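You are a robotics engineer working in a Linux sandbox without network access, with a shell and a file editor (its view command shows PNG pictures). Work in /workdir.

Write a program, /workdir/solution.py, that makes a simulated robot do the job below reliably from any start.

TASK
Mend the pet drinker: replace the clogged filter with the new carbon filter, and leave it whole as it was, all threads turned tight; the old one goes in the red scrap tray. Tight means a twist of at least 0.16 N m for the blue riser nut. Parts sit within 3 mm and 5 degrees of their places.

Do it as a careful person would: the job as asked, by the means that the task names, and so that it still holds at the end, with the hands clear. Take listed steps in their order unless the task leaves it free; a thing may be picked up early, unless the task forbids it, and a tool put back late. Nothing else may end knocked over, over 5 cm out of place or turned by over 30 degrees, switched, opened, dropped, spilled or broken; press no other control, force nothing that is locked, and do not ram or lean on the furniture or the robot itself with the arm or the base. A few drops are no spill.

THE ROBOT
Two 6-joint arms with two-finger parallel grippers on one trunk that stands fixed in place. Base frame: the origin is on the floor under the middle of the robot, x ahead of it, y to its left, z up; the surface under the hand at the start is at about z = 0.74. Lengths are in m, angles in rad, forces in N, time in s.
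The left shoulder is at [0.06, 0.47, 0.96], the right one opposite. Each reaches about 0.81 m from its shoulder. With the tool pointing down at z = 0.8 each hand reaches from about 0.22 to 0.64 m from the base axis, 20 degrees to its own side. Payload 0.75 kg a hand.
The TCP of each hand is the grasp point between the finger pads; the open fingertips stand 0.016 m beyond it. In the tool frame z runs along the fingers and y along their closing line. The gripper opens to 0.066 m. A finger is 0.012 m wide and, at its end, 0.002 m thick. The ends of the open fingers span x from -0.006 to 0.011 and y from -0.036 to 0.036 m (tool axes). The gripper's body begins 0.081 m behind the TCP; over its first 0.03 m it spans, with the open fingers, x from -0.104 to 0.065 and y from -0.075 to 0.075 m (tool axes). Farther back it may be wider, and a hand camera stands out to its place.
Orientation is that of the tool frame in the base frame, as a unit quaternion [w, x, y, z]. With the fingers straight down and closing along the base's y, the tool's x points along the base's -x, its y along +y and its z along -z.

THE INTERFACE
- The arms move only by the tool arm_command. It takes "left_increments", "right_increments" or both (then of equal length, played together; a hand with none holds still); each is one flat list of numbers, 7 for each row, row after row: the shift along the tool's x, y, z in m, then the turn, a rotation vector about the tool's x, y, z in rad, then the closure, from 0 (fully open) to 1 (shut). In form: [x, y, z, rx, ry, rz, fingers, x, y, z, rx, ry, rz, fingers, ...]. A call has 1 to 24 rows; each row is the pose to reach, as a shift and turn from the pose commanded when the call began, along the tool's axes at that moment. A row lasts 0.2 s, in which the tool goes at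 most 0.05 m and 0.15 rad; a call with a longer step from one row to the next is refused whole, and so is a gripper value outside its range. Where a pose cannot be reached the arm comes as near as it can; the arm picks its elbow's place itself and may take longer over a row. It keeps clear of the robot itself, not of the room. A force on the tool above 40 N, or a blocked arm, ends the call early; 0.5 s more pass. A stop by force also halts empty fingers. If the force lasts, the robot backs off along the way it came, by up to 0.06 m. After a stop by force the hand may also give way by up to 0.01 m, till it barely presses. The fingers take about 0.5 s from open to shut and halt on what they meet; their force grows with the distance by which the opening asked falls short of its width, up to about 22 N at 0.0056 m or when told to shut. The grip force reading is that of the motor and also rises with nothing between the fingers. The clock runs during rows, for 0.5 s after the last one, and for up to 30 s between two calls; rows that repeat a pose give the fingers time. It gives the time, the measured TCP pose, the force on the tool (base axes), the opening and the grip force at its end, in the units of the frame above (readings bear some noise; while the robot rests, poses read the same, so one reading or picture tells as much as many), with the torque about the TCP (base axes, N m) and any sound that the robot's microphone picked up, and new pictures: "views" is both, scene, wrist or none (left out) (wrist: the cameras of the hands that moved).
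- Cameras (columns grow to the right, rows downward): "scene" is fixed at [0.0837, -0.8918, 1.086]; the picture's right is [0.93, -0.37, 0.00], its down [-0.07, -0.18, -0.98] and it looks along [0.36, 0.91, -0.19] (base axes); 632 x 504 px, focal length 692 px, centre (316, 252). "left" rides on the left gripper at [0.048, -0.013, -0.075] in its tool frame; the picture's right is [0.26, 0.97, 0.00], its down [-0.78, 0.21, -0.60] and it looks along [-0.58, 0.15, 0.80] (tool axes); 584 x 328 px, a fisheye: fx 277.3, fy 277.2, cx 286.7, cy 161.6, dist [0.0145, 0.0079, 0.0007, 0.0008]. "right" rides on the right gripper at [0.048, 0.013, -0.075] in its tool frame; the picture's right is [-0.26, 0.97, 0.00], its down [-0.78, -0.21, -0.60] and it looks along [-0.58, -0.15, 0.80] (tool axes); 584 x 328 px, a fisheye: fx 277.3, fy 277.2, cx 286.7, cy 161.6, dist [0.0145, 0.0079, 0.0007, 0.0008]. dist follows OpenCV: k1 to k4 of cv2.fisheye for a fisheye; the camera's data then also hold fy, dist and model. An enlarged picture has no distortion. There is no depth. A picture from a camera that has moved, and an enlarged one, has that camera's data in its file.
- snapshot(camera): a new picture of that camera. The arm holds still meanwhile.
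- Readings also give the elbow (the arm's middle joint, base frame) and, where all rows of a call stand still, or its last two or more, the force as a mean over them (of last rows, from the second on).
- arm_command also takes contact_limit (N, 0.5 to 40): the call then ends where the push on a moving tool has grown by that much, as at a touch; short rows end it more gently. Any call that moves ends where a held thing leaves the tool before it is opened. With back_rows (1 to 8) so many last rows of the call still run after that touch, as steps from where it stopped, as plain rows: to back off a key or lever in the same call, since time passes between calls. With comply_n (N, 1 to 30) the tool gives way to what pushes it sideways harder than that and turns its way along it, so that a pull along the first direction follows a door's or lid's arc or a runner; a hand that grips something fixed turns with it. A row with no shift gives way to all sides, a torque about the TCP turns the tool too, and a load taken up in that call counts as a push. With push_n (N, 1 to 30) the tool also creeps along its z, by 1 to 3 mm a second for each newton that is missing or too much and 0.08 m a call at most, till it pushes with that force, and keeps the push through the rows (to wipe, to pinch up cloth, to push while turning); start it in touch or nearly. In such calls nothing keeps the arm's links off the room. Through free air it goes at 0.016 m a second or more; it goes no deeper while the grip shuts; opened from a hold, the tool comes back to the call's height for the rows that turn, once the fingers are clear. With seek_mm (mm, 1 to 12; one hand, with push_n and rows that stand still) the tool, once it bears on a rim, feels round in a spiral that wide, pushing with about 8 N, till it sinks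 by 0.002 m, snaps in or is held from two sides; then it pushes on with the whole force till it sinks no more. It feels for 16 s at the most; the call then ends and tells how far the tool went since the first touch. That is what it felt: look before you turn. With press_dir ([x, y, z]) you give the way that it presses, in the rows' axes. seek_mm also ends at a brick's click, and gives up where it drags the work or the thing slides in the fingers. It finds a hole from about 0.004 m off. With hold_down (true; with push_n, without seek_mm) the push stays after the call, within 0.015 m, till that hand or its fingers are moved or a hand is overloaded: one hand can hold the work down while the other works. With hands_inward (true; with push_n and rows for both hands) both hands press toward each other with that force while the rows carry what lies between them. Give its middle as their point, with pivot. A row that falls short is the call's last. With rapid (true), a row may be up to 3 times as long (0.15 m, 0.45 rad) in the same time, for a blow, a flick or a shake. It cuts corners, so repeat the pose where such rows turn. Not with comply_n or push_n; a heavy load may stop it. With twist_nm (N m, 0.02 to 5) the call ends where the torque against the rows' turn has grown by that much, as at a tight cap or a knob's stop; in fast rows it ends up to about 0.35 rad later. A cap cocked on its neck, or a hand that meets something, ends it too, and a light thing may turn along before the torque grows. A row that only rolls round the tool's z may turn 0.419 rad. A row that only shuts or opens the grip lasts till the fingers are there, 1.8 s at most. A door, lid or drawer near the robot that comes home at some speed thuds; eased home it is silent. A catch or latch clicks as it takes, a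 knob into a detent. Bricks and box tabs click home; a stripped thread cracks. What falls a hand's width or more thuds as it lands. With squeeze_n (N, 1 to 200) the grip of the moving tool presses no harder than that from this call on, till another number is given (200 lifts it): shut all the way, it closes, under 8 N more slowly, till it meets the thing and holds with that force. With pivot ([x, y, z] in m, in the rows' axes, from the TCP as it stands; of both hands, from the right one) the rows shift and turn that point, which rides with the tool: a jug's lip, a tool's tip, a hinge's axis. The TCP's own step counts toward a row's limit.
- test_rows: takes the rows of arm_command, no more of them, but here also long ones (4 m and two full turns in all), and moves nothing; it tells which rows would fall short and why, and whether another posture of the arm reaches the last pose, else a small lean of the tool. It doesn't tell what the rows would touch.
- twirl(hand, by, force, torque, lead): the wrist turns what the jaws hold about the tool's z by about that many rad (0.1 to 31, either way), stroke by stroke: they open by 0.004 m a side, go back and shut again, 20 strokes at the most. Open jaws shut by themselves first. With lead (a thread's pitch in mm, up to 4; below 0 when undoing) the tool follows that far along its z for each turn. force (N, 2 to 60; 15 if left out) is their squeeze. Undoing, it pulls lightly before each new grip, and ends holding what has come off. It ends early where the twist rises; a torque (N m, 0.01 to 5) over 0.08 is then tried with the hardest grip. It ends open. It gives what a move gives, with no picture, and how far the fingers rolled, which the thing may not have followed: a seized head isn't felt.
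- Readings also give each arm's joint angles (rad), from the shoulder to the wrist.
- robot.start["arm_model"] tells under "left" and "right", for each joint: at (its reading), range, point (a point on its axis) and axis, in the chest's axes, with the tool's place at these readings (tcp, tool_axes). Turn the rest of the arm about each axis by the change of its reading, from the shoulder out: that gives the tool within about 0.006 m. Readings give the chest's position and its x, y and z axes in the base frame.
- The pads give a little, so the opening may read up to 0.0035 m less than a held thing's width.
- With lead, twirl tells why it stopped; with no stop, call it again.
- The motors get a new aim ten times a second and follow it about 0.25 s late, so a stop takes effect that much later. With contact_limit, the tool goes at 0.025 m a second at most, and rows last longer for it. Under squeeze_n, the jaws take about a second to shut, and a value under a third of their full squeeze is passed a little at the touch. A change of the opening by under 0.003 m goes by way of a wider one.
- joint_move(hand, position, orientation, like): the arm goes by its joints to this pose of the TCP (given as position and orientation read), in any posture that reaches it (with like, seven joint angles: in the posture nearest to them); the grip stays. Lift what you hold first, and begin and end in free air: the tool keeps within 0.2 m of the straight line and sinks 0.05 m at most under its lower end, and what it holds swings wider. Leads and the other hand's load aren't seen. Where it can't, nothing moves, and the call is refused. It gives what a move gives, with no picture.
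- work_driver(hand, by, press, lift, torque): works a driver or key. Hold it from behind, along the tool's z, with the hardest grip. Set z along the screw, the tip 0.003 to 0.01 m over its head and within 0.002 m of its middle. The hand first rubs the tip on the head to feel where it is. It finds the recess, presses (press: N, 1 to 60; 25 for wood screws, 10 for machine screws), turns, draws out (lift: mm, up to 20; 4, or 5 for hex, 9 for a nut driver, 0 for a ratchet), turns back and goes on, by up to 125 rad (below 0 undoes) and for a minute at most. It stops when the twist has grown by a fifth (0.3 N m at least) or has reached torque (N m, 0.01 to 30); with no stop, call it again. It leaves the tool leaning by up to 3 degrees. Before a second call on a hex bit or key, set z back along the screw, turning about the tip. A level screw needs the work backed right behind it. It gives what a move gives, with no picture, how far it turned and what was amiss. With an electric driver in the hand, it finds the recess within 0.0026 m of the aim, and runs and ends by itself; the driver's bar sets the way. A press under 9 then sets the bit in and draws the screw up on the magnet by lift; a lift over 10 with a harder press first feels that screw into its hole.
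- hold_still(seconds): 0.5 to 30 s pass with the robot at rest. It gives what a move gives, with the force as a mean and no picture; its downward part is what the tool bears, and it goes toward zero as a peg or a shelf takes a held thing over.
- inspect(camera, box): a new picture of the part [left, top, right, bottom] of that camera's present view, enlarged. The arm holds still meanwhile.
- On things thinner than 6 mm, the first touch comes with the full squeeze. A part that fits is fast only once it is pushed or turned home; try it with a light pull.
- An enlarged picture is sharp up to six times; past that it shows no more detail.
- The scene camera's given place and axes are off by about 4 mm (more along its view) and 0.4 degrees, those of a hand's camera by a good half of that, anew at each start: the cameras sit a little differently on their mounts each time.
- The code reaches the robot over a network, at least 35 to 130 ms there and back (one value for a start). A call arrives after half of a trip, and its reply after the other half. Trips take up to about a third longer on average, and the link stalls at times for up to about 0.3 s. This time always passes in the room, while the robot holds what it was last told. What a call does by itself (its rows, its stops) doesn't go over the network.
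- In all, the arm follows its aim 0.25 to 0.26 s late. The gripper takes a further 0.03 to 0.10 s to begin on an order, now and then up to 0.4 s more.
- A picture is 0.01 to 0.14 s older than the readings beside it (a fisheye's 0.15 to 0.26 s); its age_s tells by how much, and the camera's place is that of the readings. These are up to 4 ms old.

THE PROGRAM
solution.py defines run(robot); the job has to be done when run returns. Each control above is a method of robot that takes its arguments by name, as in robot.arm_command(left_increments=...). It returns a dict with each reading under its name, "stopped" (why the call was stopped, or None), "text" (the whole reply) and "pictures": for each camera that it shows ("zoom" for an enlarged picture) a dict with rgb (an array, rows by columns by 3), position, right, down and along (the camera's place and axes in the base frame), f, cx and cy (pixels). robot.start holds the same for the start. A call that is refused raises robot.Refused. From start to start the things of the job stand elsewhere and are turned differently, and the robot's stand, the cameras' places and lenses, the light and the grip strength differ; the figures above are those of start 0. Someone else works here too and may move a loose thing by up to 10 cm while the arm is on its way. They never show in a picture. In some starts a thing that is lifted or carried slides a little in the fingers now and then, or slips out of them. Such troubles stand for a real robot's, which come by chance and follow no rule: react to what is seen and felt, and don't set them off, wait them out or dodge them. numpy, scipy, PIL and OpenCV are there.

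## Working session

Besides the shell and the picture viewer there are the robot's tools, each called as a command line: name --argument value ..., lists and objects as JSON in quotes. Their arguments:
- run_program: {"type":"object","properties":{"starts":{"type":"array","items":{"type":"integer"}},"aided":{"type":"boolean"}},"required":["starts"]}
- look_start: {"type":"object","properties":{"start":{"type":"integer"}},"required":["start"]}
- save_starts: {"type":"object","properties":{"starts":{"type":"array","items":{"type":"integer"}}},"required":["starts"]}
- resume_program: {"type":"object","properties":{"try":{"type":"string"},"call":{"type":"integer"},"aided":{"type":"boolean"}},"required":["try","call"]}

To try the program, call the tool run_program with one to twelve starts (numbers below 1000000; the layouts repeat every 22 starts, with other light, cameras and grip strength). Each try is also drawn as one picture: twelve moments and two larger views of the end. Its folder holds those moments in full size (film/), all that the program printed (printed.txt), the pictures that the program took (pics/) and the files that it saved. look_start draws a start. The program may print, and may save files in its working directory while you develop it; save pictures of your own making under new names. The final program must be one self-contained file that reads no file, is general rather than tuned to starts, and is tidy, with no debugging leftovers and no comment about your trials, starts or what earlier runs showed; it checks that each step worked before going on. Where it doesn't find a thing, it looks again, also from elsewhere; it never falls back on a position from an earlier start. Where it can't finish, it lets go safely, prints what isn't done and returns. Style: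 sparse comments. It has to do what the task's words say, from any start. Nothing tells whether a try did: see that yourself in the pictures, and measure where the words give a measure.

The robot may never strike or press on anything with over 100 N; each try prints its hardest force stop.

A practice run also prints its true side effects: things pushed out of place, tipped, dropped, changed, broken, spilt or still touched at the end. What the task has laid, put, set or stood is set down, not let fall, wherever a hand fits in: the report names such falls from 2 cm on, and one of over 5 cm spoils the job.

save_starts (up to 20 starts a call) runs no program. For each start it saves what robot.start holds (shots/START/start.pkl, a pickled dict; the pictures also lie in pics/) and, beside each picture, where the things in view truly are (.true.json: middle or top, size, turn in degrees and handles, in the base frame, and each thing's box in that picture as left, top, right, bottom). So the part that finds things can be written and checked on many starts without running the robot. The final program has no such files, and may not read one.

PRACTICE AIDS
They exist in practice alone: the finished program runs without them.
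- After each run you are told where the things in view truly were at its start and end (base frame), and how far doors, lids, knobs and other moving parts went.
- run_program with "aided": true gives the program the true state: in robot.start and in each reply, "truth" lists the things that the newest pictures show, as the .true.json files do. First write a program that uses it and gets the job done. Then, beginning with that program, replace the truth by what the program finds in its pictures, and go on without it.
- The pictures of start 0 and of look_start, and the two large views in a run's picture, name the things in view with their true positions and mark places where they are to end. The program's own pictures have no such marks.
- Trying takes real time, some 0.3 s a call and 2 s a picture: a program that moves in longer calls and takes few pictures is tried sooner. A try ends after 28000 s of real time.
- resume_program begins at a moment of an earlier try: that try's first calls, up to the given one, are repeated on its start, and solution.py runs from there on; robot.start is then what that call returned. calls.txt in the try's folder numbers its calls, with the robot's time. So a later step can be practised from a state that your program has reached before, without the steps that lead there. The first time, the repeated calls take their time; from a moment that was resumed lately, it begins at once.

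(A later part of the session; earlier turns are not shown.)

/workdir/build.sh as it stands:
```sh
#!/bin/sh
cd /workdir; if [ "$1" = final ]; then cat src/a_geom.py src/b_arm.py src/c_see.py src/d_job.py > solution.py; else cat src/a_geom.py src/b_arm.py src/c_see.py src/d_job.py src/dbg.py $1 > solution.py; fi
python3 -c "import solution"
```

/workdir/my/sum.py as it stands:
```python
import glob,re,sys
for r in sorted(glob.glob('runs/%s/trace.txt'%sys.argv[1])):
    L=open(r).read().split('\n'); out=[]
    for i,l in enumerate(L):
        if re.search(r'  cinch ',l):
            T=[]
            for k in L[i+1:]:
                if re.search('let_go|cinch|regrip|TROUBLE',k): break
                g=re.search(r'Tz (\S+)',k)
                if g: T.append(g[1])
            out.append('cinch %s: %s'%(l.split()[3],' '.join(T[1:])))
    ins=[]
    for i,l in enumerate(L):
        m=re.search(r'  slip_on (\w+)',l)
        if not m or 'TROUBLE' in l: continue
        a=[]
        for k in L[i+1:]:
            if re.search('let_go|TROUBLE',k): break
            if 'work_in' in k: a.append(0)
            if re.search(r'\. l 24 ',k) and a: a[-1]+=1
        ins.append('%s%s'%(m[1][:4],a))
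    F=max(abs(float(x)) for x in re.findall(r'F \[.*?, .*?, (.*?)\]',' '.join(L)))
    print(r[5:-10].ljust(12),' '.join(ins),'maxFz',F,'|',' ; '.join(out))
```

run_program --starts '[110,113,119,126,127,129,135,141,147,151,152,156]' --aided true

```text
start 110: the program ran to its end; ended at 776 s after 430 calls; force stops 0; side effects: none; picture: runs/021_start110/film.png
truly, at the start (base frame, m): carbon filter middle [0.281, -0.16, 0.76], turned 135.0 degrees; steel hair sieve middle [0.43, 0.052, 0.832], turned -90.0 degrees; white drinking dish middle [0.43, 0.052, 0.851], turned -90.0 degrees; green leaf spout middle [0.43, 0.052, 0.88], turned -90.0 degrees; orange spout cap middle [0.43, 0.052, 0.896], turned -90.0 degrees; clogged filter middle [0.43, 0.052, 0.818], turned -90.0 degrees; drinker scrap top [0.475, -0.258, 0.753], turned -90.0 degrees; pet drinker tank middle [0.43, 0.052, 0.822], turned -90.0 degrees; grey drinker board middle [0.4, 0.052, 0.744], turned -90.0 degrees; pet drinker leaflet middle [0.69, 0.052, 0.873], turned -90.0 degrees; red scrap tray middle [0.475, -0.258, 0.764], turned -90.0 degrees
truly, at the end (base frame, m): carbon filter middle [0.427, 0.058, 0.818], turned 144.0 degrees; steel hair sieve middle [0.427, 0.057, 0.832], turned -89.0 degrees; white drinking dish middle [0.427, 0.057, 0.851], turned -89.0 degrees; green leaf spout middle [0.427, 0.057, 0.88], turned -87.0 degrees; orange spout cap middle [0.426, 0.057, 0.896], turned -90.0 degrees; clogged filter middle [0.476, -0.251, 0.764], turned -87.0 degrees; drinker scrap top [0.475, -0.258, 0.753], turned -90.0 degrees; red scrap tray middle [0.475, -0.258, 0.764], turned -90.0 degrees; pet drinker tank middle [0.426, 0.057, 0.822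], turned -88.0 degrees
The drinker is mended.

start 113: the program ran to its end; ended at 722 s after 398 calls; force stops 0; side effects: none; picture: runs/021_start113/film.png
truly, at the start (base frame, m): carbon filter middle [0.311, 0.045, 0.76], turned 132.0 degrees; white drinking dish middle [0.48, 0.202, 0.851], turned -90.0 degrees; green leaf spout middle [0.48, 0.202, 0.88], turned -90.0 degrees; orange spout cap middle [0.48, 0.202, 0.896], turned -90.0 degrees; drinker scrap top [0.525, -0.108, 0.753], turned -90.0 degrees; pet drinker tank middle [0.48, 0.202, 0.822], turned -90.0 degrees; grey drinker board middle [0.45, 0.202, 0.744], turned -90.0 degrees; red scrap tray middle [0.525, -0.108, 0.764], turned -90.0 degrees; pet drinker leaflet middle [0.74, 0.202, 0.873], turned -90.0 degrees
truly, at the end (base frame, m): carbon filter middle [0.478, 0.2, 0.818], turned 147.0 degrees; white drinking dish middle [0.479, 0.2, 0.851], turned -92.0 degrees; green leaf spout middle [0.478, 0.2, 0.88], turned -93.0 degrees; orange spout cap middle [0.478, 0.2, 0.896], turned -95.0 degrees; clogged filter middle [0.526, -0.108, 0.764], turned -91.0 degrees; drinker scrap top [0.525, -0.108, 0.753], turned -90.0 degrees; pet drinker tank middle [0.478, 0.2, 0.822], turned -92.0 degrees; grey drinker board middle [0.45, 0.202, 0.744], turned -90.0 degrees; red scrap tray middle [0.525, -0.108, 0.764], turned -90.0 degrees; pet drinker leaflet middle [0.74, 0.202, 0.873], turned -90.0 degrees
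The drinker is mended.

start 119: the program ran to its end; ended at 751 s after 412 calls; force stops 0; side effects: none; picture: runs/021_start119/film.png
truly, at the start (base frame, m): carbon filter middle [0.385, -0.04, 0.76], turned 17.0 degrees; steel hair sieve middle [0.53, 0.202, 0.832], turned -90.0 degrees; white drinking dish middle [0.53, 0.202, 0.851], turned -90.0 degrees; green leaf spout middle [0.53, 0.202, 0.88], turned -90.0 degrees; orange spout cap middle [0.53, 0.202, 0.896], turned -90.0 degrees; clogged filter middle [0.53, 0.202, 0.818], turned -90.0 degrees; drinker scrap top [0.575, -0.108, 0.753], turned -90.0 degrees; red scrap tray middle [0.575, -0.108, 0.764], turned -90.0 degrees; pet drinker tank middle [0.53, 0.202, 0.822], turned -90.0 degrees; grey drinker board middle [0.5, 0.202, 0.744], turned -90.0 degrees
truly, at the end (base frame, m): carbon filter middle [0.527, 0.199, 0.818], turned 32.0 degrees; white drinking dish middle [0.526, 0.2, 0.851], turned -94.0 degrees; green leaf spout middle [0.526, 0.199, 0.88], turned -102.0 degrees; orange spout cap middle [0.526, 0.199, 0.896], turned -100.0 degrees; clogged filter middle [0.574, -0.103, 0.764], turned -119.0 degrees; drinker scrap top [0.575, -0.108, 0.753], turned -90.0 degrees; pet drinker tank middle [0.526, 0.199, 0.822], turned -94.0 degrees; grey drinker board middle [0.5, 0.202, 0.744], turned -90.0 degrees; red scrap tray middle [0.575, -0.108, 0.764], turned -90.0 degrees
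the dish slipped out of the fingers: trying again
The drinker is mended.

start 126: the program ran to its end; ended at 760 s after 391 calls; force stops 0; side effects: none; picture: runs/021_start126/film.png
truly, at the start (base frame, m): carbon filter middle [0.324, 0.08, 0.76], turned 104.0 degrees; steel hair sieve middle [0.43, 0.202, 0.832], turned -90.0 degrees; white drinking dish middle [0.43, 0.202, 0.851], turned -90.0 degrees; green leaf spout middle [0.43, 0.202, 0.88], turned -90.0 degrees; orange spout cap middle [0.43, 0.202, 0.896], turned -90.0 degrees; clogged filter middle [0.43, 0.202, 0.818], turned -90.0 degrees; drinker scrap top [0.475, -0.108, 0.753], turned -90.0 degrees; pet drinker tank middle [0.43, 0.202, 0.822], turned -90.0 degrees; grey drinker board middle [0.4, 0.202, 0.744], turned -90.0 degrees; red scrap tray middle [0.475, -0.108, 0.764], turned -90.0 degrees; pet drinker leaflet middle [0.69, 0.202, 0.873], turned -90.0 degrees
truly, at the end (base frame, m): carbon filter middle [0.428, 0.204, 0.818], turned 89.0 degrees; steel hair sieve middle [0.428, 0.204, 0.832], turned -89.0 degrees; white drinking dish middle [0.428, 0.204, 0.851], turned -89.0 degrees; green leaf spout middle [0.428, 0.204, 0.88], turned -86.0 degrees; orange spout cap middle [0.427, 0.204, 0.896], turned -91.0 degrees; clogged filter middle [0.474, -0.107, 0.764], turned -89.0 degrees; drinker scrap top [0.475, -0.108, 0.753], turned -90.0 degrees; pet drinker tank middle [0.427, 0.204, 0.822], turned -89.0 degrees; grey drinker board middle [0.4, 0.202, 0.744], turned -90.0 degrees; pet drinker leaflet middle [0.69, 0.202, 0.873], turned -90.0 degrees; red scrap tray middle [0.475, -0.108, 0.764], turned -90.0 degrees
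The drinker is mended.

start 127: the program ran to its end; ended at 820 s after 453 calls; force stops 0; side effects: none; picture: runs/021_start127/film.png
truly, at the start (base frame, m): carbon filter middle [0.353, -0.102, 0.76], turned 69.0 degrees; white drinking dish middle [0.48, 0.102, 0.851], turned -90.0 degrees; green leaf spout middle [0.48, 0.102, 0.88], turned -90.0 degrees; orange spout cap middle [0.48, 0.102, 0.896], turned -90.0 degrees; drinker scrap top [0.525, -0.208, 0.753], turned -90.0 degrees; pet drinker tank middle [0.48, 0.102, 0.822], turned -90.0 degrees; grey drinker board middle [0.45, 0.102, 0.744], turned -90.0 degrees; pet drinker leaflet middle [0.74, 0.102, 0.873], turned -90.0 degrees; red scrap tray middle [0.525, -0.208, 0.764], turned -90.0 degrees
truly, at the end (base frame, m): carbon filter middle [0.475, 0.102, 0.818], turned 88.0 degrees; white drinking dish middle [0.476, 0.102, 0.851], turned -92.0 degrees; green leaf spout middle [0.475, 0.103, 0.88], turned -92.0 degrees; orange spout cap middle [0.475, 0.102, 0.896], turned -90.0 degrees; clogged filter middle [0.523, -0.208, 0.764], turned -89.0 degrees; drinker scrap top [0.525, -0.208, 0.753], turned -90.0 degrees; red scrap tray middle [0.525, -0.208, 0.764], turned -90.0 degrees; pet drinker tank middle [0.475, 0.102, 0.822], turned -92.0 degrees; grey drinker board middle [0.45, 0.102, 0.744], turned -90.0 degrees
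The drinker is mended.

start 129: the program ran to its end; ended at 873 s after 459 calls; force stops 0; side effects: none; picture: runs/021_start129/film.png
truly, at the start (base frame, m): carbon filter middle [0.366, 0.062, 0.76], turned 112.0 degrees; white drinking dish middle [0.53, 0.152, 0.851], turned -90.0 degrees; green leaf spout middle [0.53, 0.152, 0.88], turned -90.0 degrees; blue riser nut middle [0.53, 0.152, 0.866], turned -90.0 degrees; orange spout cap middle [0.53, 0.152, 0.896], turned -90.0 degrees; drinker scrap top [0.575, -0.158, 0.753], turned -90.0 degrees; pet drinker tank middle [0.53, 0.152, 0.822], turned -90.0 degrees; grey drinker board middle [0.5, 0.152, 0.744], turned -90.0 degrees; red scrap tray middle [0.575, -0.158, 0.764], turned -90.0 degrees
truly, at the end (base frame, m): carbon filter middle [0.529, 0.154, 0.818], turned 129.0 degrees; white drinking dish middle [0.529, 0.154, 0.851], turned -94.0 degrees; green leaf spout middle [0.528, 0.153, 0.88], turned -94.0 degrees; orange spout cap middle [0.528, 0.154, 0.896], turned -90.0 degrees; clogged filter middle [0.575, -0.159, 0.764], turned -120.0 degrees; drinker scrap top [0.576, -0.158, 0.753], turned -90.0 degrees; pet drinker tank middle [0.528, 0.154, 0.822], turned -94.0 degrees; grey drinker board middle [0.5, 0.152, 0.744], turned -90.0 degrees; red scrap tray middle [0.576, -0.158, 0.764], turned -90.0 degrees
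the dish slipped out of the fingers: trying again
The drinker is mended.

start 135: the program ran to its end; ended at 744 s after 394 calls; force stops 0; side effects: none; picture: runs/021_start135/film.png
truly, at the start (base frame, m): carbon filter middle [0.311, 0.045, 0.76], turned 132.0 degrees; steel hair sieve middle [0.48, 0.202, 0.832], turned -90.0 degrees; white drinking dish middle [0.48, 0.202, 0.851], turned -90.0 degrees; green leaf spout middle [0.48, 0.202, 0.88], turned -90.0 degrees; blue riser nut middle [0.48, 0.202, 0.866], turned -90.0 degrees; orange spout cap middle [0.48, 0.202, 0.896], turned -90.0 degrees; clogged filter middle [0.48, 0.202, 0.818], turned -90.0 degrees; drinker scrap top [0.525, -0.108, 0.753], turned -90.0 degrees; red scrap tray middle [0.525, -0.108, 0.764], turned -90.0 degrees; pet drinker tank middle [0.48, 0.202, 0.822], turned -90.0 degrees; grey drinker board middle [0.45, 0.202, 0.744], turned -90.0 degrees
truly, at the end (base frame, m): carbon filter middle [0.473, 0.209, 0.818], turned 159.0 degrees; steel hair sieve middle [0.473, 0.208, 0.832], turned -84.0 degrees; white drinking dish middle [0.473, 0.208, 0.851], turned -84.0 degrees; green leaf spout middle [0.474, 0.209, 0.88], turned -84.0 degrees; blue riser nut middle [0.473, 0.209, 0.866], turned 30.0 degrees; orange spout cap middle [0.473, 0.209, 0.896], turned -91.0 degrees; clogged filter middle [0.527, -0.106, 0.764], turned -79.0 degrees; drinker scrap top [0.525, -0.108, 0.753], turned -90.0 degrees; pet drinker tank middle [0.473, 0.209, 0.822], turned -83.0 degrees; grey drinker board middle [0.45, 0.202, 0.744], turned -90.0 degrees; red scrap tray middle [0.525, -0.108, 0.764], turned -90.0 degrees; pet drinker leaflet middle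 [0.74, 0.202, 0.873], turned -90.0 degrees
The drinker is mended.

start 141: the program ran to its end; ended at 759 s after 418 calls; force stops 0; side effects: none; picture: runs/021_start141/film.png
truly, at the start (base frame, m): carbon filter middle [0.385, -0.04, 0.76], turned 17.0 degrees; white drinking dish middle [0.53, 0.202, 0.851], turned -90.0 degrees; green leaf spout middle [0.53, 0.202, 0.88], turned -90.0 degrees; orange spout cap middle [0.53, 0.202, 0.896], turned -90.0 degrees; drinker scrap top [0.575, -0.108, 0.753], turned -90.0 degrees; pet drinker tank middle [0.53, 0.202, 0.822], turned -90.0 degrees; red scrap tray middle [0.575, -0.108, 0.764], turned -90.0 degrees; grey drinker board middle [0.5, 0.202, 0.744], turned -90.0 degrees
truly, at the end (base frame, m): carbon filter middle [0.524, 0.204, 0.818], turned 14.0 degrees; white drinking dish middle [0.524, 0.204, 0.851], turned -97.0 degrees; green leaf spout middle [0.524, 0.203, 0.88], turned -96.0 degrees; orange spout cap middle [0.523, 0.203, 0.896], turned -93.0 degrees; clogged filter middle [0.575, -0.105, 0.764], turned -114.0 degrees; drinker scrap top [0.575, -0.108, 0.753], turned -90.0 degrees; pet drinker tank middle [0.523, 0.203, 0.822], turned -95.0 degrees; grey drinker board middle [0.5, 0.202, 0.744], turned -90.0 degrees; red scrap tray middle [0.575, -0.108, 0.764], turned -90.0 degrees
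The drinker is mended.

start 147: the program ran to its end; ended at 1252 s after 600 calls; force stops 0; side effects: none; picture: runs/021_start147/film.png
truly, at the start (base frame, m): carbon filter middle [0.312, -0.067, 0.76], turned 104.0 degrees; steel hair sieve middle [0.43, 0.052, 0.832], turned -90.0 degrees; white drinking dish middle [0.43, 0.052, 0.851], turned -90.0 degrees; green leaf spout middle [0.43, 0.052, 0.88], turned -90.0 degrees; blue riser nut middle [0.43, 0.052, 0.866], turned -90.0 degrees; orange spout cap middle [0.43, 0.052, 0.896], turned -90.0 degrees; drinker scrap top [0.475, -0.258, 0.753], turned -90.0 degrees; pet drinker tank middle [0.43, 0.052, 0.822], turned -90.0 degrees; grey drinker board middle [0.4, 0.052, 0.744], turned -90.0 degrees; red scrap tray middle [0.475, -0.258, 0.764], turned -90.0 degrees; pet drinker leaflet middle [0.69, 0.052, 0.873], turned -90.0 degrees
truly, at the end (base frame, m): carbon filter middle [0.43, 0.053, 0.818], turned 92.0 degrees; steel hair sieve middle [0.43, 0.052, 0.832], turned -88.0 degrees; white drinking dish middle [0.429, 0.053, 0.851], turned -88.0 degrees; green leaf spout middle [0.429, 0.054, 0.88], turned -90.0 degrees; blue riser nut middle [0.43, 0.053, 0.866], turned 9.0 degrees; orange spout cap middle [0.43, 0.053, 0.896], turned -90.0 degrees; clogged filter middle [0.469, -0.257, 0.764], turned -89.0 degrees; drinker scrap top [0.475, -0.258, 0.753], turned -90.0 degrees; red scrap tray middle [0.475, -0.258, 0.764], turned -90.0 degrees; pet drinker tank middle [0.43, 0.053, 0.822], turned -89.0 degrees
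the clogged filter does not keep its place: trying again
the clogged filter does not keep its place: trying again
the clogged filter does not keep its place: trying again
the clogged filter has to be reached in another way: trying again
The drinker is mended.

start 151: the program ran to its end; ended at 831 s after 451 calls; force stops 0; side effects: none; picture: runs/021_start151/film.png
truly, at the start (base frame, m): carbon filter middle [0.366, 0.062, 0.76], turned 112.0 degrees; steel hair sieve middle [0.53, 0.152, 0.832], turned -90.0 degrees; white drinking dish middle [0.53, 0.152, 0.851], turned -90.0 degrees; green leaf spout middle [0.53, 0.152, 0.88], turned -90.0 degrees; orange spout cap middle [0.53, 0.152, 0.896], turned -90.0 degrees; clogged filter middle [0.53, 0.152, 0.818], turned -90.0 degrees; drinker scrap top [0.575, -0.158, 0.753], turned -90.0 degrees; red scrap tray middle [0.575, -0.158, 0.764], turned -90.0 degrees; pet drinker tank middle [0.53, 0.152, 0.822], turned -90.0 degrees; grey drinker board middle [0.5, 0.152, 0.744], turned -90.0 degrees
truly, at the end (base frame, m): carbon filter middle [0.525, 0.151, 0.818], turned 83.0 degrees; steel hair sieve middle [0.525, 0.151, 0.832], turned -92.0 degrees; white drinking dish middle [0.525, 0.151, 0.851], turned -92.0 degrees; green leaf spout middle [0.525, 0.151, 0.88], turned -92.0 degrees; orange spout cap middle [0.524, 0.151, 0.896], turned -91.0 degrees; clogged filter middle [0.578, -0.16, 0.764], turned -116.0 degrees; drinker scrap top [0.575, -0.158, 0.753], turned -90.0 degrees; pet drinker tank middle [0.524, 0.151, 0.822], turned -91.0 degrees; grey drinker board middle [0.5, 0.152, 0.744], turned -90.0 degrees; red scrap tray middle [0.575, -0.158, 0.764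], turned -90.0 degrees
The drinker is mended.

start 152: the program ran to its end; ended at 720 s after 384 calls; force stops 0; side effects: none; picture: runs/021_start152/film.png
truly, at the start (base frame, m): carbon filter middle [0.3, -0.049, 0.76], turned 84.0 degrees; white drinking dish middle [0.43, 0.052, 0.851], turned -90.0 degrees; green leaf spout middle [0.43, 0.052, 0.88], turned -90.0 degrees; blue riser nut middle [0.43, 0.052, 0.866], turned -90.0 degrees; orange spout cap middle [0.43, 0.052, 0.896], turned -90.0 degrees; drinker scrap top [0.475, -0.258, 0.753], turned -90.0 degrees; pet drinker tank middle [0.43, 0.052, 0.822], turned -90.0 degrees; red scrap tray middle [0.475, -0.258, 0.764], turned -90.0 degrees; grey drinker board middle [0.4, 0.052, 0.744], turned -90.0 degrees; pet drinker leaflet middle [0.69, 0.052, 0.873], turned -90.0 degrees
truly, at the end (base frame, m): carbon filter middle [0.425, 0.058, 0.818], turned 89.0 degrees; white drinking dish middle [0.425, 0.058, 0.851], turned -91.0 degrees; green leaf spout middle [0.425, 0.058, 0.88], turned -92.0 degrees; orange spout cap middle [0.425, 0.058, 0.896], turned -89.0 degrees; clogged filter middle [0.475, -0.25, 0.764], turned -108.0 degrees; drinker scrap top [0.475, -0.258, 0.753], turned -90.0 degrees; red scrap tray middle [0.475, -0.258, 0.764], turned -90.0 degrees; pet drinker tank middle [0.425, 0.058, 0.822], turned -92.0 degrees
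The drinker is mended.

start 156: the program ran to its end; ended at 723 s after 383 calls; force stops 0; side effects: none; picture: runs/021_start156/film.png
truly, at the start (base frame, m): carbon filter middle [0.296, -0.009, 0.76], turned 158.0 degrees; white drinking dish middle [0.43, 0.102, 0.851], turned -90.0 degrees; green leaf spout middle [0.43, 0.102, 0.88], turned -90.0 degrees; orange spout cap middle [0.43, 0.102, 0.896], turned -90.0 degrees; drinker scrap top [0.475, -0.208, 0.753], turned -90.0 degrees; pet drinker tank middle [0.43, 0.102, 0.822], turned -90.0 degrees; red scrap tray middle [0.475, -0.208, 0.764], turned -90.0 degrees; grey drinker board middle [0.4, 0.102, 0.744], turned -90.0 degrees; pet drinker leaflet middle [0.69, 0.102, 0.873], turned -90.0 degrees
truly, at the end (base frame, m): carbon filter middle [0.428, 0.103, 0.818], turned 149.0 degrees; white drinking dish middle [0.428, 0.103, 0.851], turned -91.0 degrees; green leaf spout middle [0.428, 0.103, 0.88], turned -91.0 degrees; orange spout cap middle [0.428, 0.103, 0.896], turned -90.0 degrees; clogged filter middle [0.475, -0.211, 0.764], turned -108.0 degrees; drinker scrap top [0.475, -0.208, 0.753], turned -90.0 degrees; red scrap tray middle [0.475, -0.208, 0.764], turned -90.0 degrees; pet drinker tank middle [0.428, 0.103, 0.822], turned -90.0 degrees; grey drinker board middle [0.4, 0.102, 0.744], turned -90.0 degrees
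The drinker is mended.
```

```bash
cd /workdir && rm -rf my/src_021 && cp -r src my/src_021 && ./build.sh final && python3 my/sum.py '021_*'; grep -h '!!' runs/021_*/trace.txt | sed 's/^.*!! //; s/row [0-9]*/row/' | sort | uniq -c | sort -rn | cut -c1-200
```

```text
021_start110 new[1] siev[1] dish[2] nut[2] leaf[1] cap[2, 3] maxFz 12.2 | cinch 0.31: 0.2 0.3 0.3
021_start113 new[2] siev[1] dish[1] nut[1] leaf[1] cap[2] maxFz 13.0 | cinch 0.33: 0.21 0.28 0.36 0.37
021_start119 new[2] siev[2] dish[2] nut[2] leaf[1] cap[2] maxFz 14.4 | cinch 0.335: 0.27 0.3 0.38
021_start126 new[2] siev[2] dish[2] nut[2] leaf[2] cap[2] maxFz 14.1 | cinch 0.33: 0.33 0.39
021_start127 new[2] siev[1] dish[2] nut[4] leaf[1] cap[3] maxFz 13.9 | cinch 0.33: 0.22 0.26 0.35 0.43
021_start129 new[2] siev[5] dish[3] nut[3] leaf[2] cap[1] maxFz 13.4 | cinch 0.345: 0.21 0.33 0.36
021_start135 new[2] siev[2] dish[2] nut[2] leaf[3] cap[2] maxFz 14.9 | cinch 0.315: 0.22 0.24 0.31 0.39
021_start141 new[1] siev[2] dish[1] nut[1] leaf[2] cap[1] maxFz 12.9 | cinch 0.34: 0.28 0.29 0.26 0.22 0.19 0.17 0.31 0.42
021_start147 new[1] siev[2] dish[2] nut[1] leaf[1] cap[1] maxFz 14.2 | cinch 0.33: 0.32 0.35
021_start151 new[3] siev[2] dish[2] nut[2] leaf[2] cap[3] maxFz 12.4 | cinch 0.335: 0.27 0.32 0.36
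021_start152 new[3] siev[1] dish[2] nut[1] leaf[1] cap[1] maxFz 13.8 | cinch 0.33: 0.25 0.3 0.38
021_start156 new[1] siev[2] dish[2] nut[2] leaf[2] cap[2] maxFz 11.2 | cinch 0.33: 0.25 0.34 0.51
     14 stopped in row (left hand): the force on the tool changed by as much as was asked; the commanded pose now lies on the row's line, as far along as the tool got 
     12 stopped in row (left hand): the torque grew by the amount asked; the commanded pose is now the measured one 
     12 None heard: snap
     12 None heard: pop
```

```bash
cd /workdir && awk '/scrap clogged filter/{f=1} f' runs/021_start147/trace.txt | grep -v '      \. ' | head -70 | cut -c1-210
```

```text
167  299 scrap clogged filter
167  299   over right clogged filter 0.175
171  311     see clogged filter [283.2  87.5 749. ] None ([0.287, 0.099, 0.76], -88.0, 0) 0.6s
171  311     see clogged filter [283.2  87.5 749. ] None ([0.287, 0.099, 0.76], -88.0, 0) 0.6s
171  311   locate clogged filter
175  323     see tank [428.   44.2 749. ] (array([-0.2,  0.3,  0.8]), array([-0., -0.]), 'yaw -10.9 sup 0.97') ([0.429, 0.053, 0.822], -89.0, 0) 0.2s
175  323     see clogged filter [427.8  44.6 812. ] None ([0.287, 0.099, 0.76], -88.0, 0) 0.2s
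175  323   search clogged filter [0.283, 0.088, 0.749] 
177  327     see clogged filter [283.2  87.5 749. ] (array([ 2. , -5.2, -0.1]), array([2.7, 1.3]), 'yaw 30.3 sup 1.00') ([0.287, 0.099, 0.76], -88.0, 0) 0.3s
181  338     see clogged filter [285.2  82.4 749. ] None ([0.287, 0.099, 0.76], -88.0, 0) 0.6s
181  338     see clogged filter [285.2  82.4 749. ] None ([0.287, 0.099, 0.76], -88.0, 0) 0.5s
181  338   locate clogged filter
185  351     see tank [427.8  44.6 749. ] (array([ 0.2, -0.4,  0.7]), array([-0., -0.]), 'yaw -9.6 sup 0.94') ([0.429, 0.053, 0.822], -89.0, 0) 0.2s
185  351     see clogged filter [428.   44.2 812. ] None ([0.287, 0.099, 0.76], -88.0, 0) 0.1s
185  351   search clogged filter [0.285, 0.082, 0.749] 
187  354     see clogged filter [285.2  82.4 749. ] (array([ 0.2,  1.1, -0.2]), array([2.5, 1.3]), 'yaw 32.5 sup 1.00') ([0.287, 0.099, 0.76], -88.0, 0) 0.3s
191  366     see clogged filter [285.4  83.4 749. ] None ([0.287, 0.099, 0.76], -88.0, 0) 0.5s
191  366     see clogged filter [285.4  83.4 749. ] None ([0.287, 0.099, 0.76], -88.0, 0) 0.5s
191  366   locate clogged filter
195  378     see tank [428.   44.2 749. ] (array([-0.1,  0.2,  0.7]), array([-0., -0.]), 'yaw -8.0 sup 0.97') ([0.429, 0.053, 0.822], -89.0, 0) 0.3s
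195  378     see clogged filter [427.9  44.4 812. ] None ([0.287, 0.099, 0.76], -88.0, 0) 0.2s
195  378   search clogged filter [0.285, 0.083, 0.749] 
197  382     see clogged filter [285.4  83.4 749. ] (array([-0.2,  0. , -0.2]), array([2.5, 1.2]), 'yaw 32.8 sup 1.00') ([0.287, 0.099, 0.76], -88.0, 0) 0.3s
201  394     see clogged filter [285.2  83.5 749. ] None ([0.287, 0.099, 0.76], -88.0, 0) 0.6s
201  394     see clogged filter [285.2  83.5 749. ] None ([0.287, 0.099, 0.76], -88.0, 0) 0.5s
201  394   locate clogged filter
205  406     see tank [427.9  44.4 749. ] (array([ 0.1, -0. ,  0.4]), array([-0.,  0.]), 'yaw -8.4 sup 0.97') ([0.429, 0.053, 0.822], -89.0, 0) 0.3s
205  406     see clogged filter [428.1  44.4 812. ] None ([0.287, 0.099, 0.76], -88.0, 0) 0.2s
205  406   search clogged filter [0.285, 0.083, 0.749] 
207  410     see clogged filter [285.2  83.5 749. ] (array([ 0.1, -0.2, -0. ]), array([2.4, 1.2]), 'yaw 30.4 sup 1.00') ([0.287, 0.099, 0.76], -88.0, 0) 0.4s
211  422     see clogged filter [285.3  83.3 749. ] None ([0.287, 0.099, 0.76], -88.0, 0) 0.6s
211  422     see clogged filter [285.3  83.3 749. ] None ([0.287, 0.099, 0.76], -88.0, 0) 0.5s
211  422   locate clogged filter
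215  434     see tank [428.1  44.4 749. ] (array([ 0. , -0.1,  0.8]), array([-0., -0.]), 'yaw -12.5 sup 0.99') ([0.429, 0.053, 0.822], -89.0, 0) 0.3s
215  434     see clogged filter [428.1  44.3 812. ] None ([0.287, 0.099, 0.76], -88.0, 0) 0.1s
215  434   search clogged filter [0.285, 0.083, 0.749] 
217  438     see clogged filter [285.3  83.3 749. ] (array([ 0.2, -0.5, -0. ]), array([2.7, 1.3]), 'yaw 29.9 sup 1.00') ([0.287, 0.099, 0.76], -88.0, 0) 0.6s
217  438   TROUBLE in over the clogged filter does not keep its place
217  438 TROUBLE in scrap the clogged filter does not keep its place
217  438 free_hand
219  440 scrap clogged filter
219  440   over right clogged filter 0.175
223  451     see clogged filter [285.5  82.8 749. ] None ([0.287, 0.099, 0.76], -88.0, 0) 0.5s
223  451     see clogged filter [285.5  82.8 749. ] None ([0.287, 0.099, 0.76], -88.0, 0) 0.5s
223  451   locate clogged filter
227  464     see tank [428.1  44.3 749. ] (array([-0. ,  0.2,  0.7]), array([-0., -0.]), 'yaw -9.1 sup 0.97') ([0.429, 0.053, 0.822], -89.0, 0) 0.2s
227  464     see clogged filter [428.1  44.5 812. ] None ([0.287, 0.099, 0.76], -88.0, 0) 0.2s
227  464   search clogged filter [0.286, 0.083, 0.749] 
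229  468     see clogged filter [285.5  82.8 749. ] (array([-0.4,  0.8, -0.4]), array([2.1, 1.3]), 'yaw 30.6 sup 1.00') ([0.287, 0.099, 0.76], -88.0, 0) 0.3s
233  479     see clogged filter [285.2  83.6 749. ] None ([0.287, 0.099, 0.76], -88.0, 0) 0.5s
233  479     see clogged filter [285.2  83.6 749. ] None ([0.287, 0.099, 0.76], -88.0, 0) 0.4s
233  479   locate clogged filter
237  492     see tank [428.1  44.5 749. ] (array([-0.2, -0.1,  1.1]), array([-0., -0.]), 'yaw -10.9 sup 0.96') ([0.429, 0.053, 0.822], -89.0, 0) 0.2s
237  492     see clogged filter [427.9  44.4 812. ] None ([0.287, 0.099, 0.76], -88.0, 0) 0.2s
237  492   search clogged filter [0.285, 0.084, 0.749] 
239  495     see clogged filter [285.2  83.6 749. ] (array([ 0.2, -0.7, -0.2]), array([2.9, 1.2]), 'yaw 31.1 sup 1.00') ([0.287, 0.099, 0.76], -88.0, 0) 0.3s
243  507     see clogged filter [285.4  82.9 749. ] None ([0.287, 0.099, 0.76], -88.0, 0) 0.6s
243  507     see clogged filter [285.4  82.9 749. ] None ([0.287, 0.099, 0.76], -88.0, 0) 0.4s
243  507   locate clogged filter
247  519     see tank [427.9  44.4 749. ] (array([0.4, 0.3, 0.5]), array([-0., -0.]), 'yaw -9.9 sup 0.97') ([0.429, 0.053, 0.822], -89.0, 0) 0.3s
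247  519     see clogged filter [428.2  44.6 812. ] None ([0.287, 0.099, 0.76], -88.0, 0) 0.3s
247  519   search clogged filter [0.285, 0.083, 0.749] 
249  523     see clogged filter [285.4  82.9 749. ] (array([ 0.1,  0.2, -0.1]), array([2.3, 1.6]), 'yaw 30.8 sup 1.00') ([0.287, 0.099, 0.76], -88.0, 0) 0.3s
253  535     see clogged filter [285.5  83.1 749. ] None ([0.287, 0.099, 0.76], -88.0, 0) 0.9s
253  535     see clogged filter [285.5  83.1 749. ] None ([0.287, 0.099, 0.76], -88.0, 0) 0.6s
253  535   locate clogged filter
257  548     see tank [428.2  44.6 749. ] (array([-0.3, -0.1,  0.7]), array([-0., -0.]), 'yaw -11.5 sup 0.96') ([0.429, 0.053, 0.822], -89.0, 0) 0.3s
257  548     see clogged filter [427.9  44.5 812. ] None ([0.287, 0.099, 0.76], -88.0, 0) 0.4s
257  548   search clogged filter [0.286, 0.083, 0.749] 
259  552     see clogged filter [285.5  83.1 749. ] (array([ 0.1,  0.4, -0.2]), array([1.8, 1.4]), 'yaw 28.4 sup 0.99') ([0.287, 0.099, 0.76], -88.0, 0) 0.3s
```

```bash
cd /workdir && wc -l src/*.py && ls my/ runs | head -150
```

```text
  132 src/a_geom.py
  285 src/b_arm.py
  211 src/c_see.py
  609 src/d_job.py
   62 src/dbg.py
 1299 total
my/:
a.png
a1.py
a2.py
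a3.py
a4.py
a5.py
a6.py
again.py
cam.py
card.png
drag.py
drop.py
e1.py
e2.py
e3.py
e4.py
e5.py
e6.py
e7.py
e8.py
first_miss.py
g1.py
g2.py
g3.py
g4.py
g5.py
g6.py
ins.py
j1.py
j2.py
kin.py
lib0.py
m1.txt
m2.txt
miss.py
mock.py
mont.py
mount_off.py
mounts.py
off.py
off_old.py
outl.py
reachmap.py
res3.py
scenes0.png
scenes1.png
show.py
src_013
src_015
src_018
src_021
sum.py
t1.py
t2.py
tints.py
true_cam.py
true_cam2.py
x1.py
x2.py
x3.py
x4.py
x4all.py
zerr.py

runs:
003_start1
004_start0
005_start0
006_start0
007_start0
007_start17
007_start5
007_start6
008_start0
009_start12
009_start3
010_start12
011_start12
011_start3
011_start6
012_start6
013_start0
013_start1
013_start16
013_start19
013_start3
013_start9
014_start0
014_start16
014_start19
014_start9
015_start10
015_start11
015_start13
015_start14
015_start15
015_start18
015_start2
015_start20
015_start21
015_start4
015_start7
015_start8
016_start19
016_start21
017_start13
017_start14
017_start15
017_start2
017_start20
017_start21
017_start7
017_start8
018_start1
018_start10
018_start11
018_start12
018_start13
018_start14
018_start18
018_start21
018_start4
018_start5
018_start6
018_start7
019_start0
019_start13
019_start15
019_start16
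019_start17
019_start19
019_start2
019_start3
019_start8
019_start9
020_start0
020_start13
020_start16
020_start17
020_start2
020_start3
020_start8
020_start9
021_start110
021_start113
021_start119
021_start126
021_start127
021_start129
```

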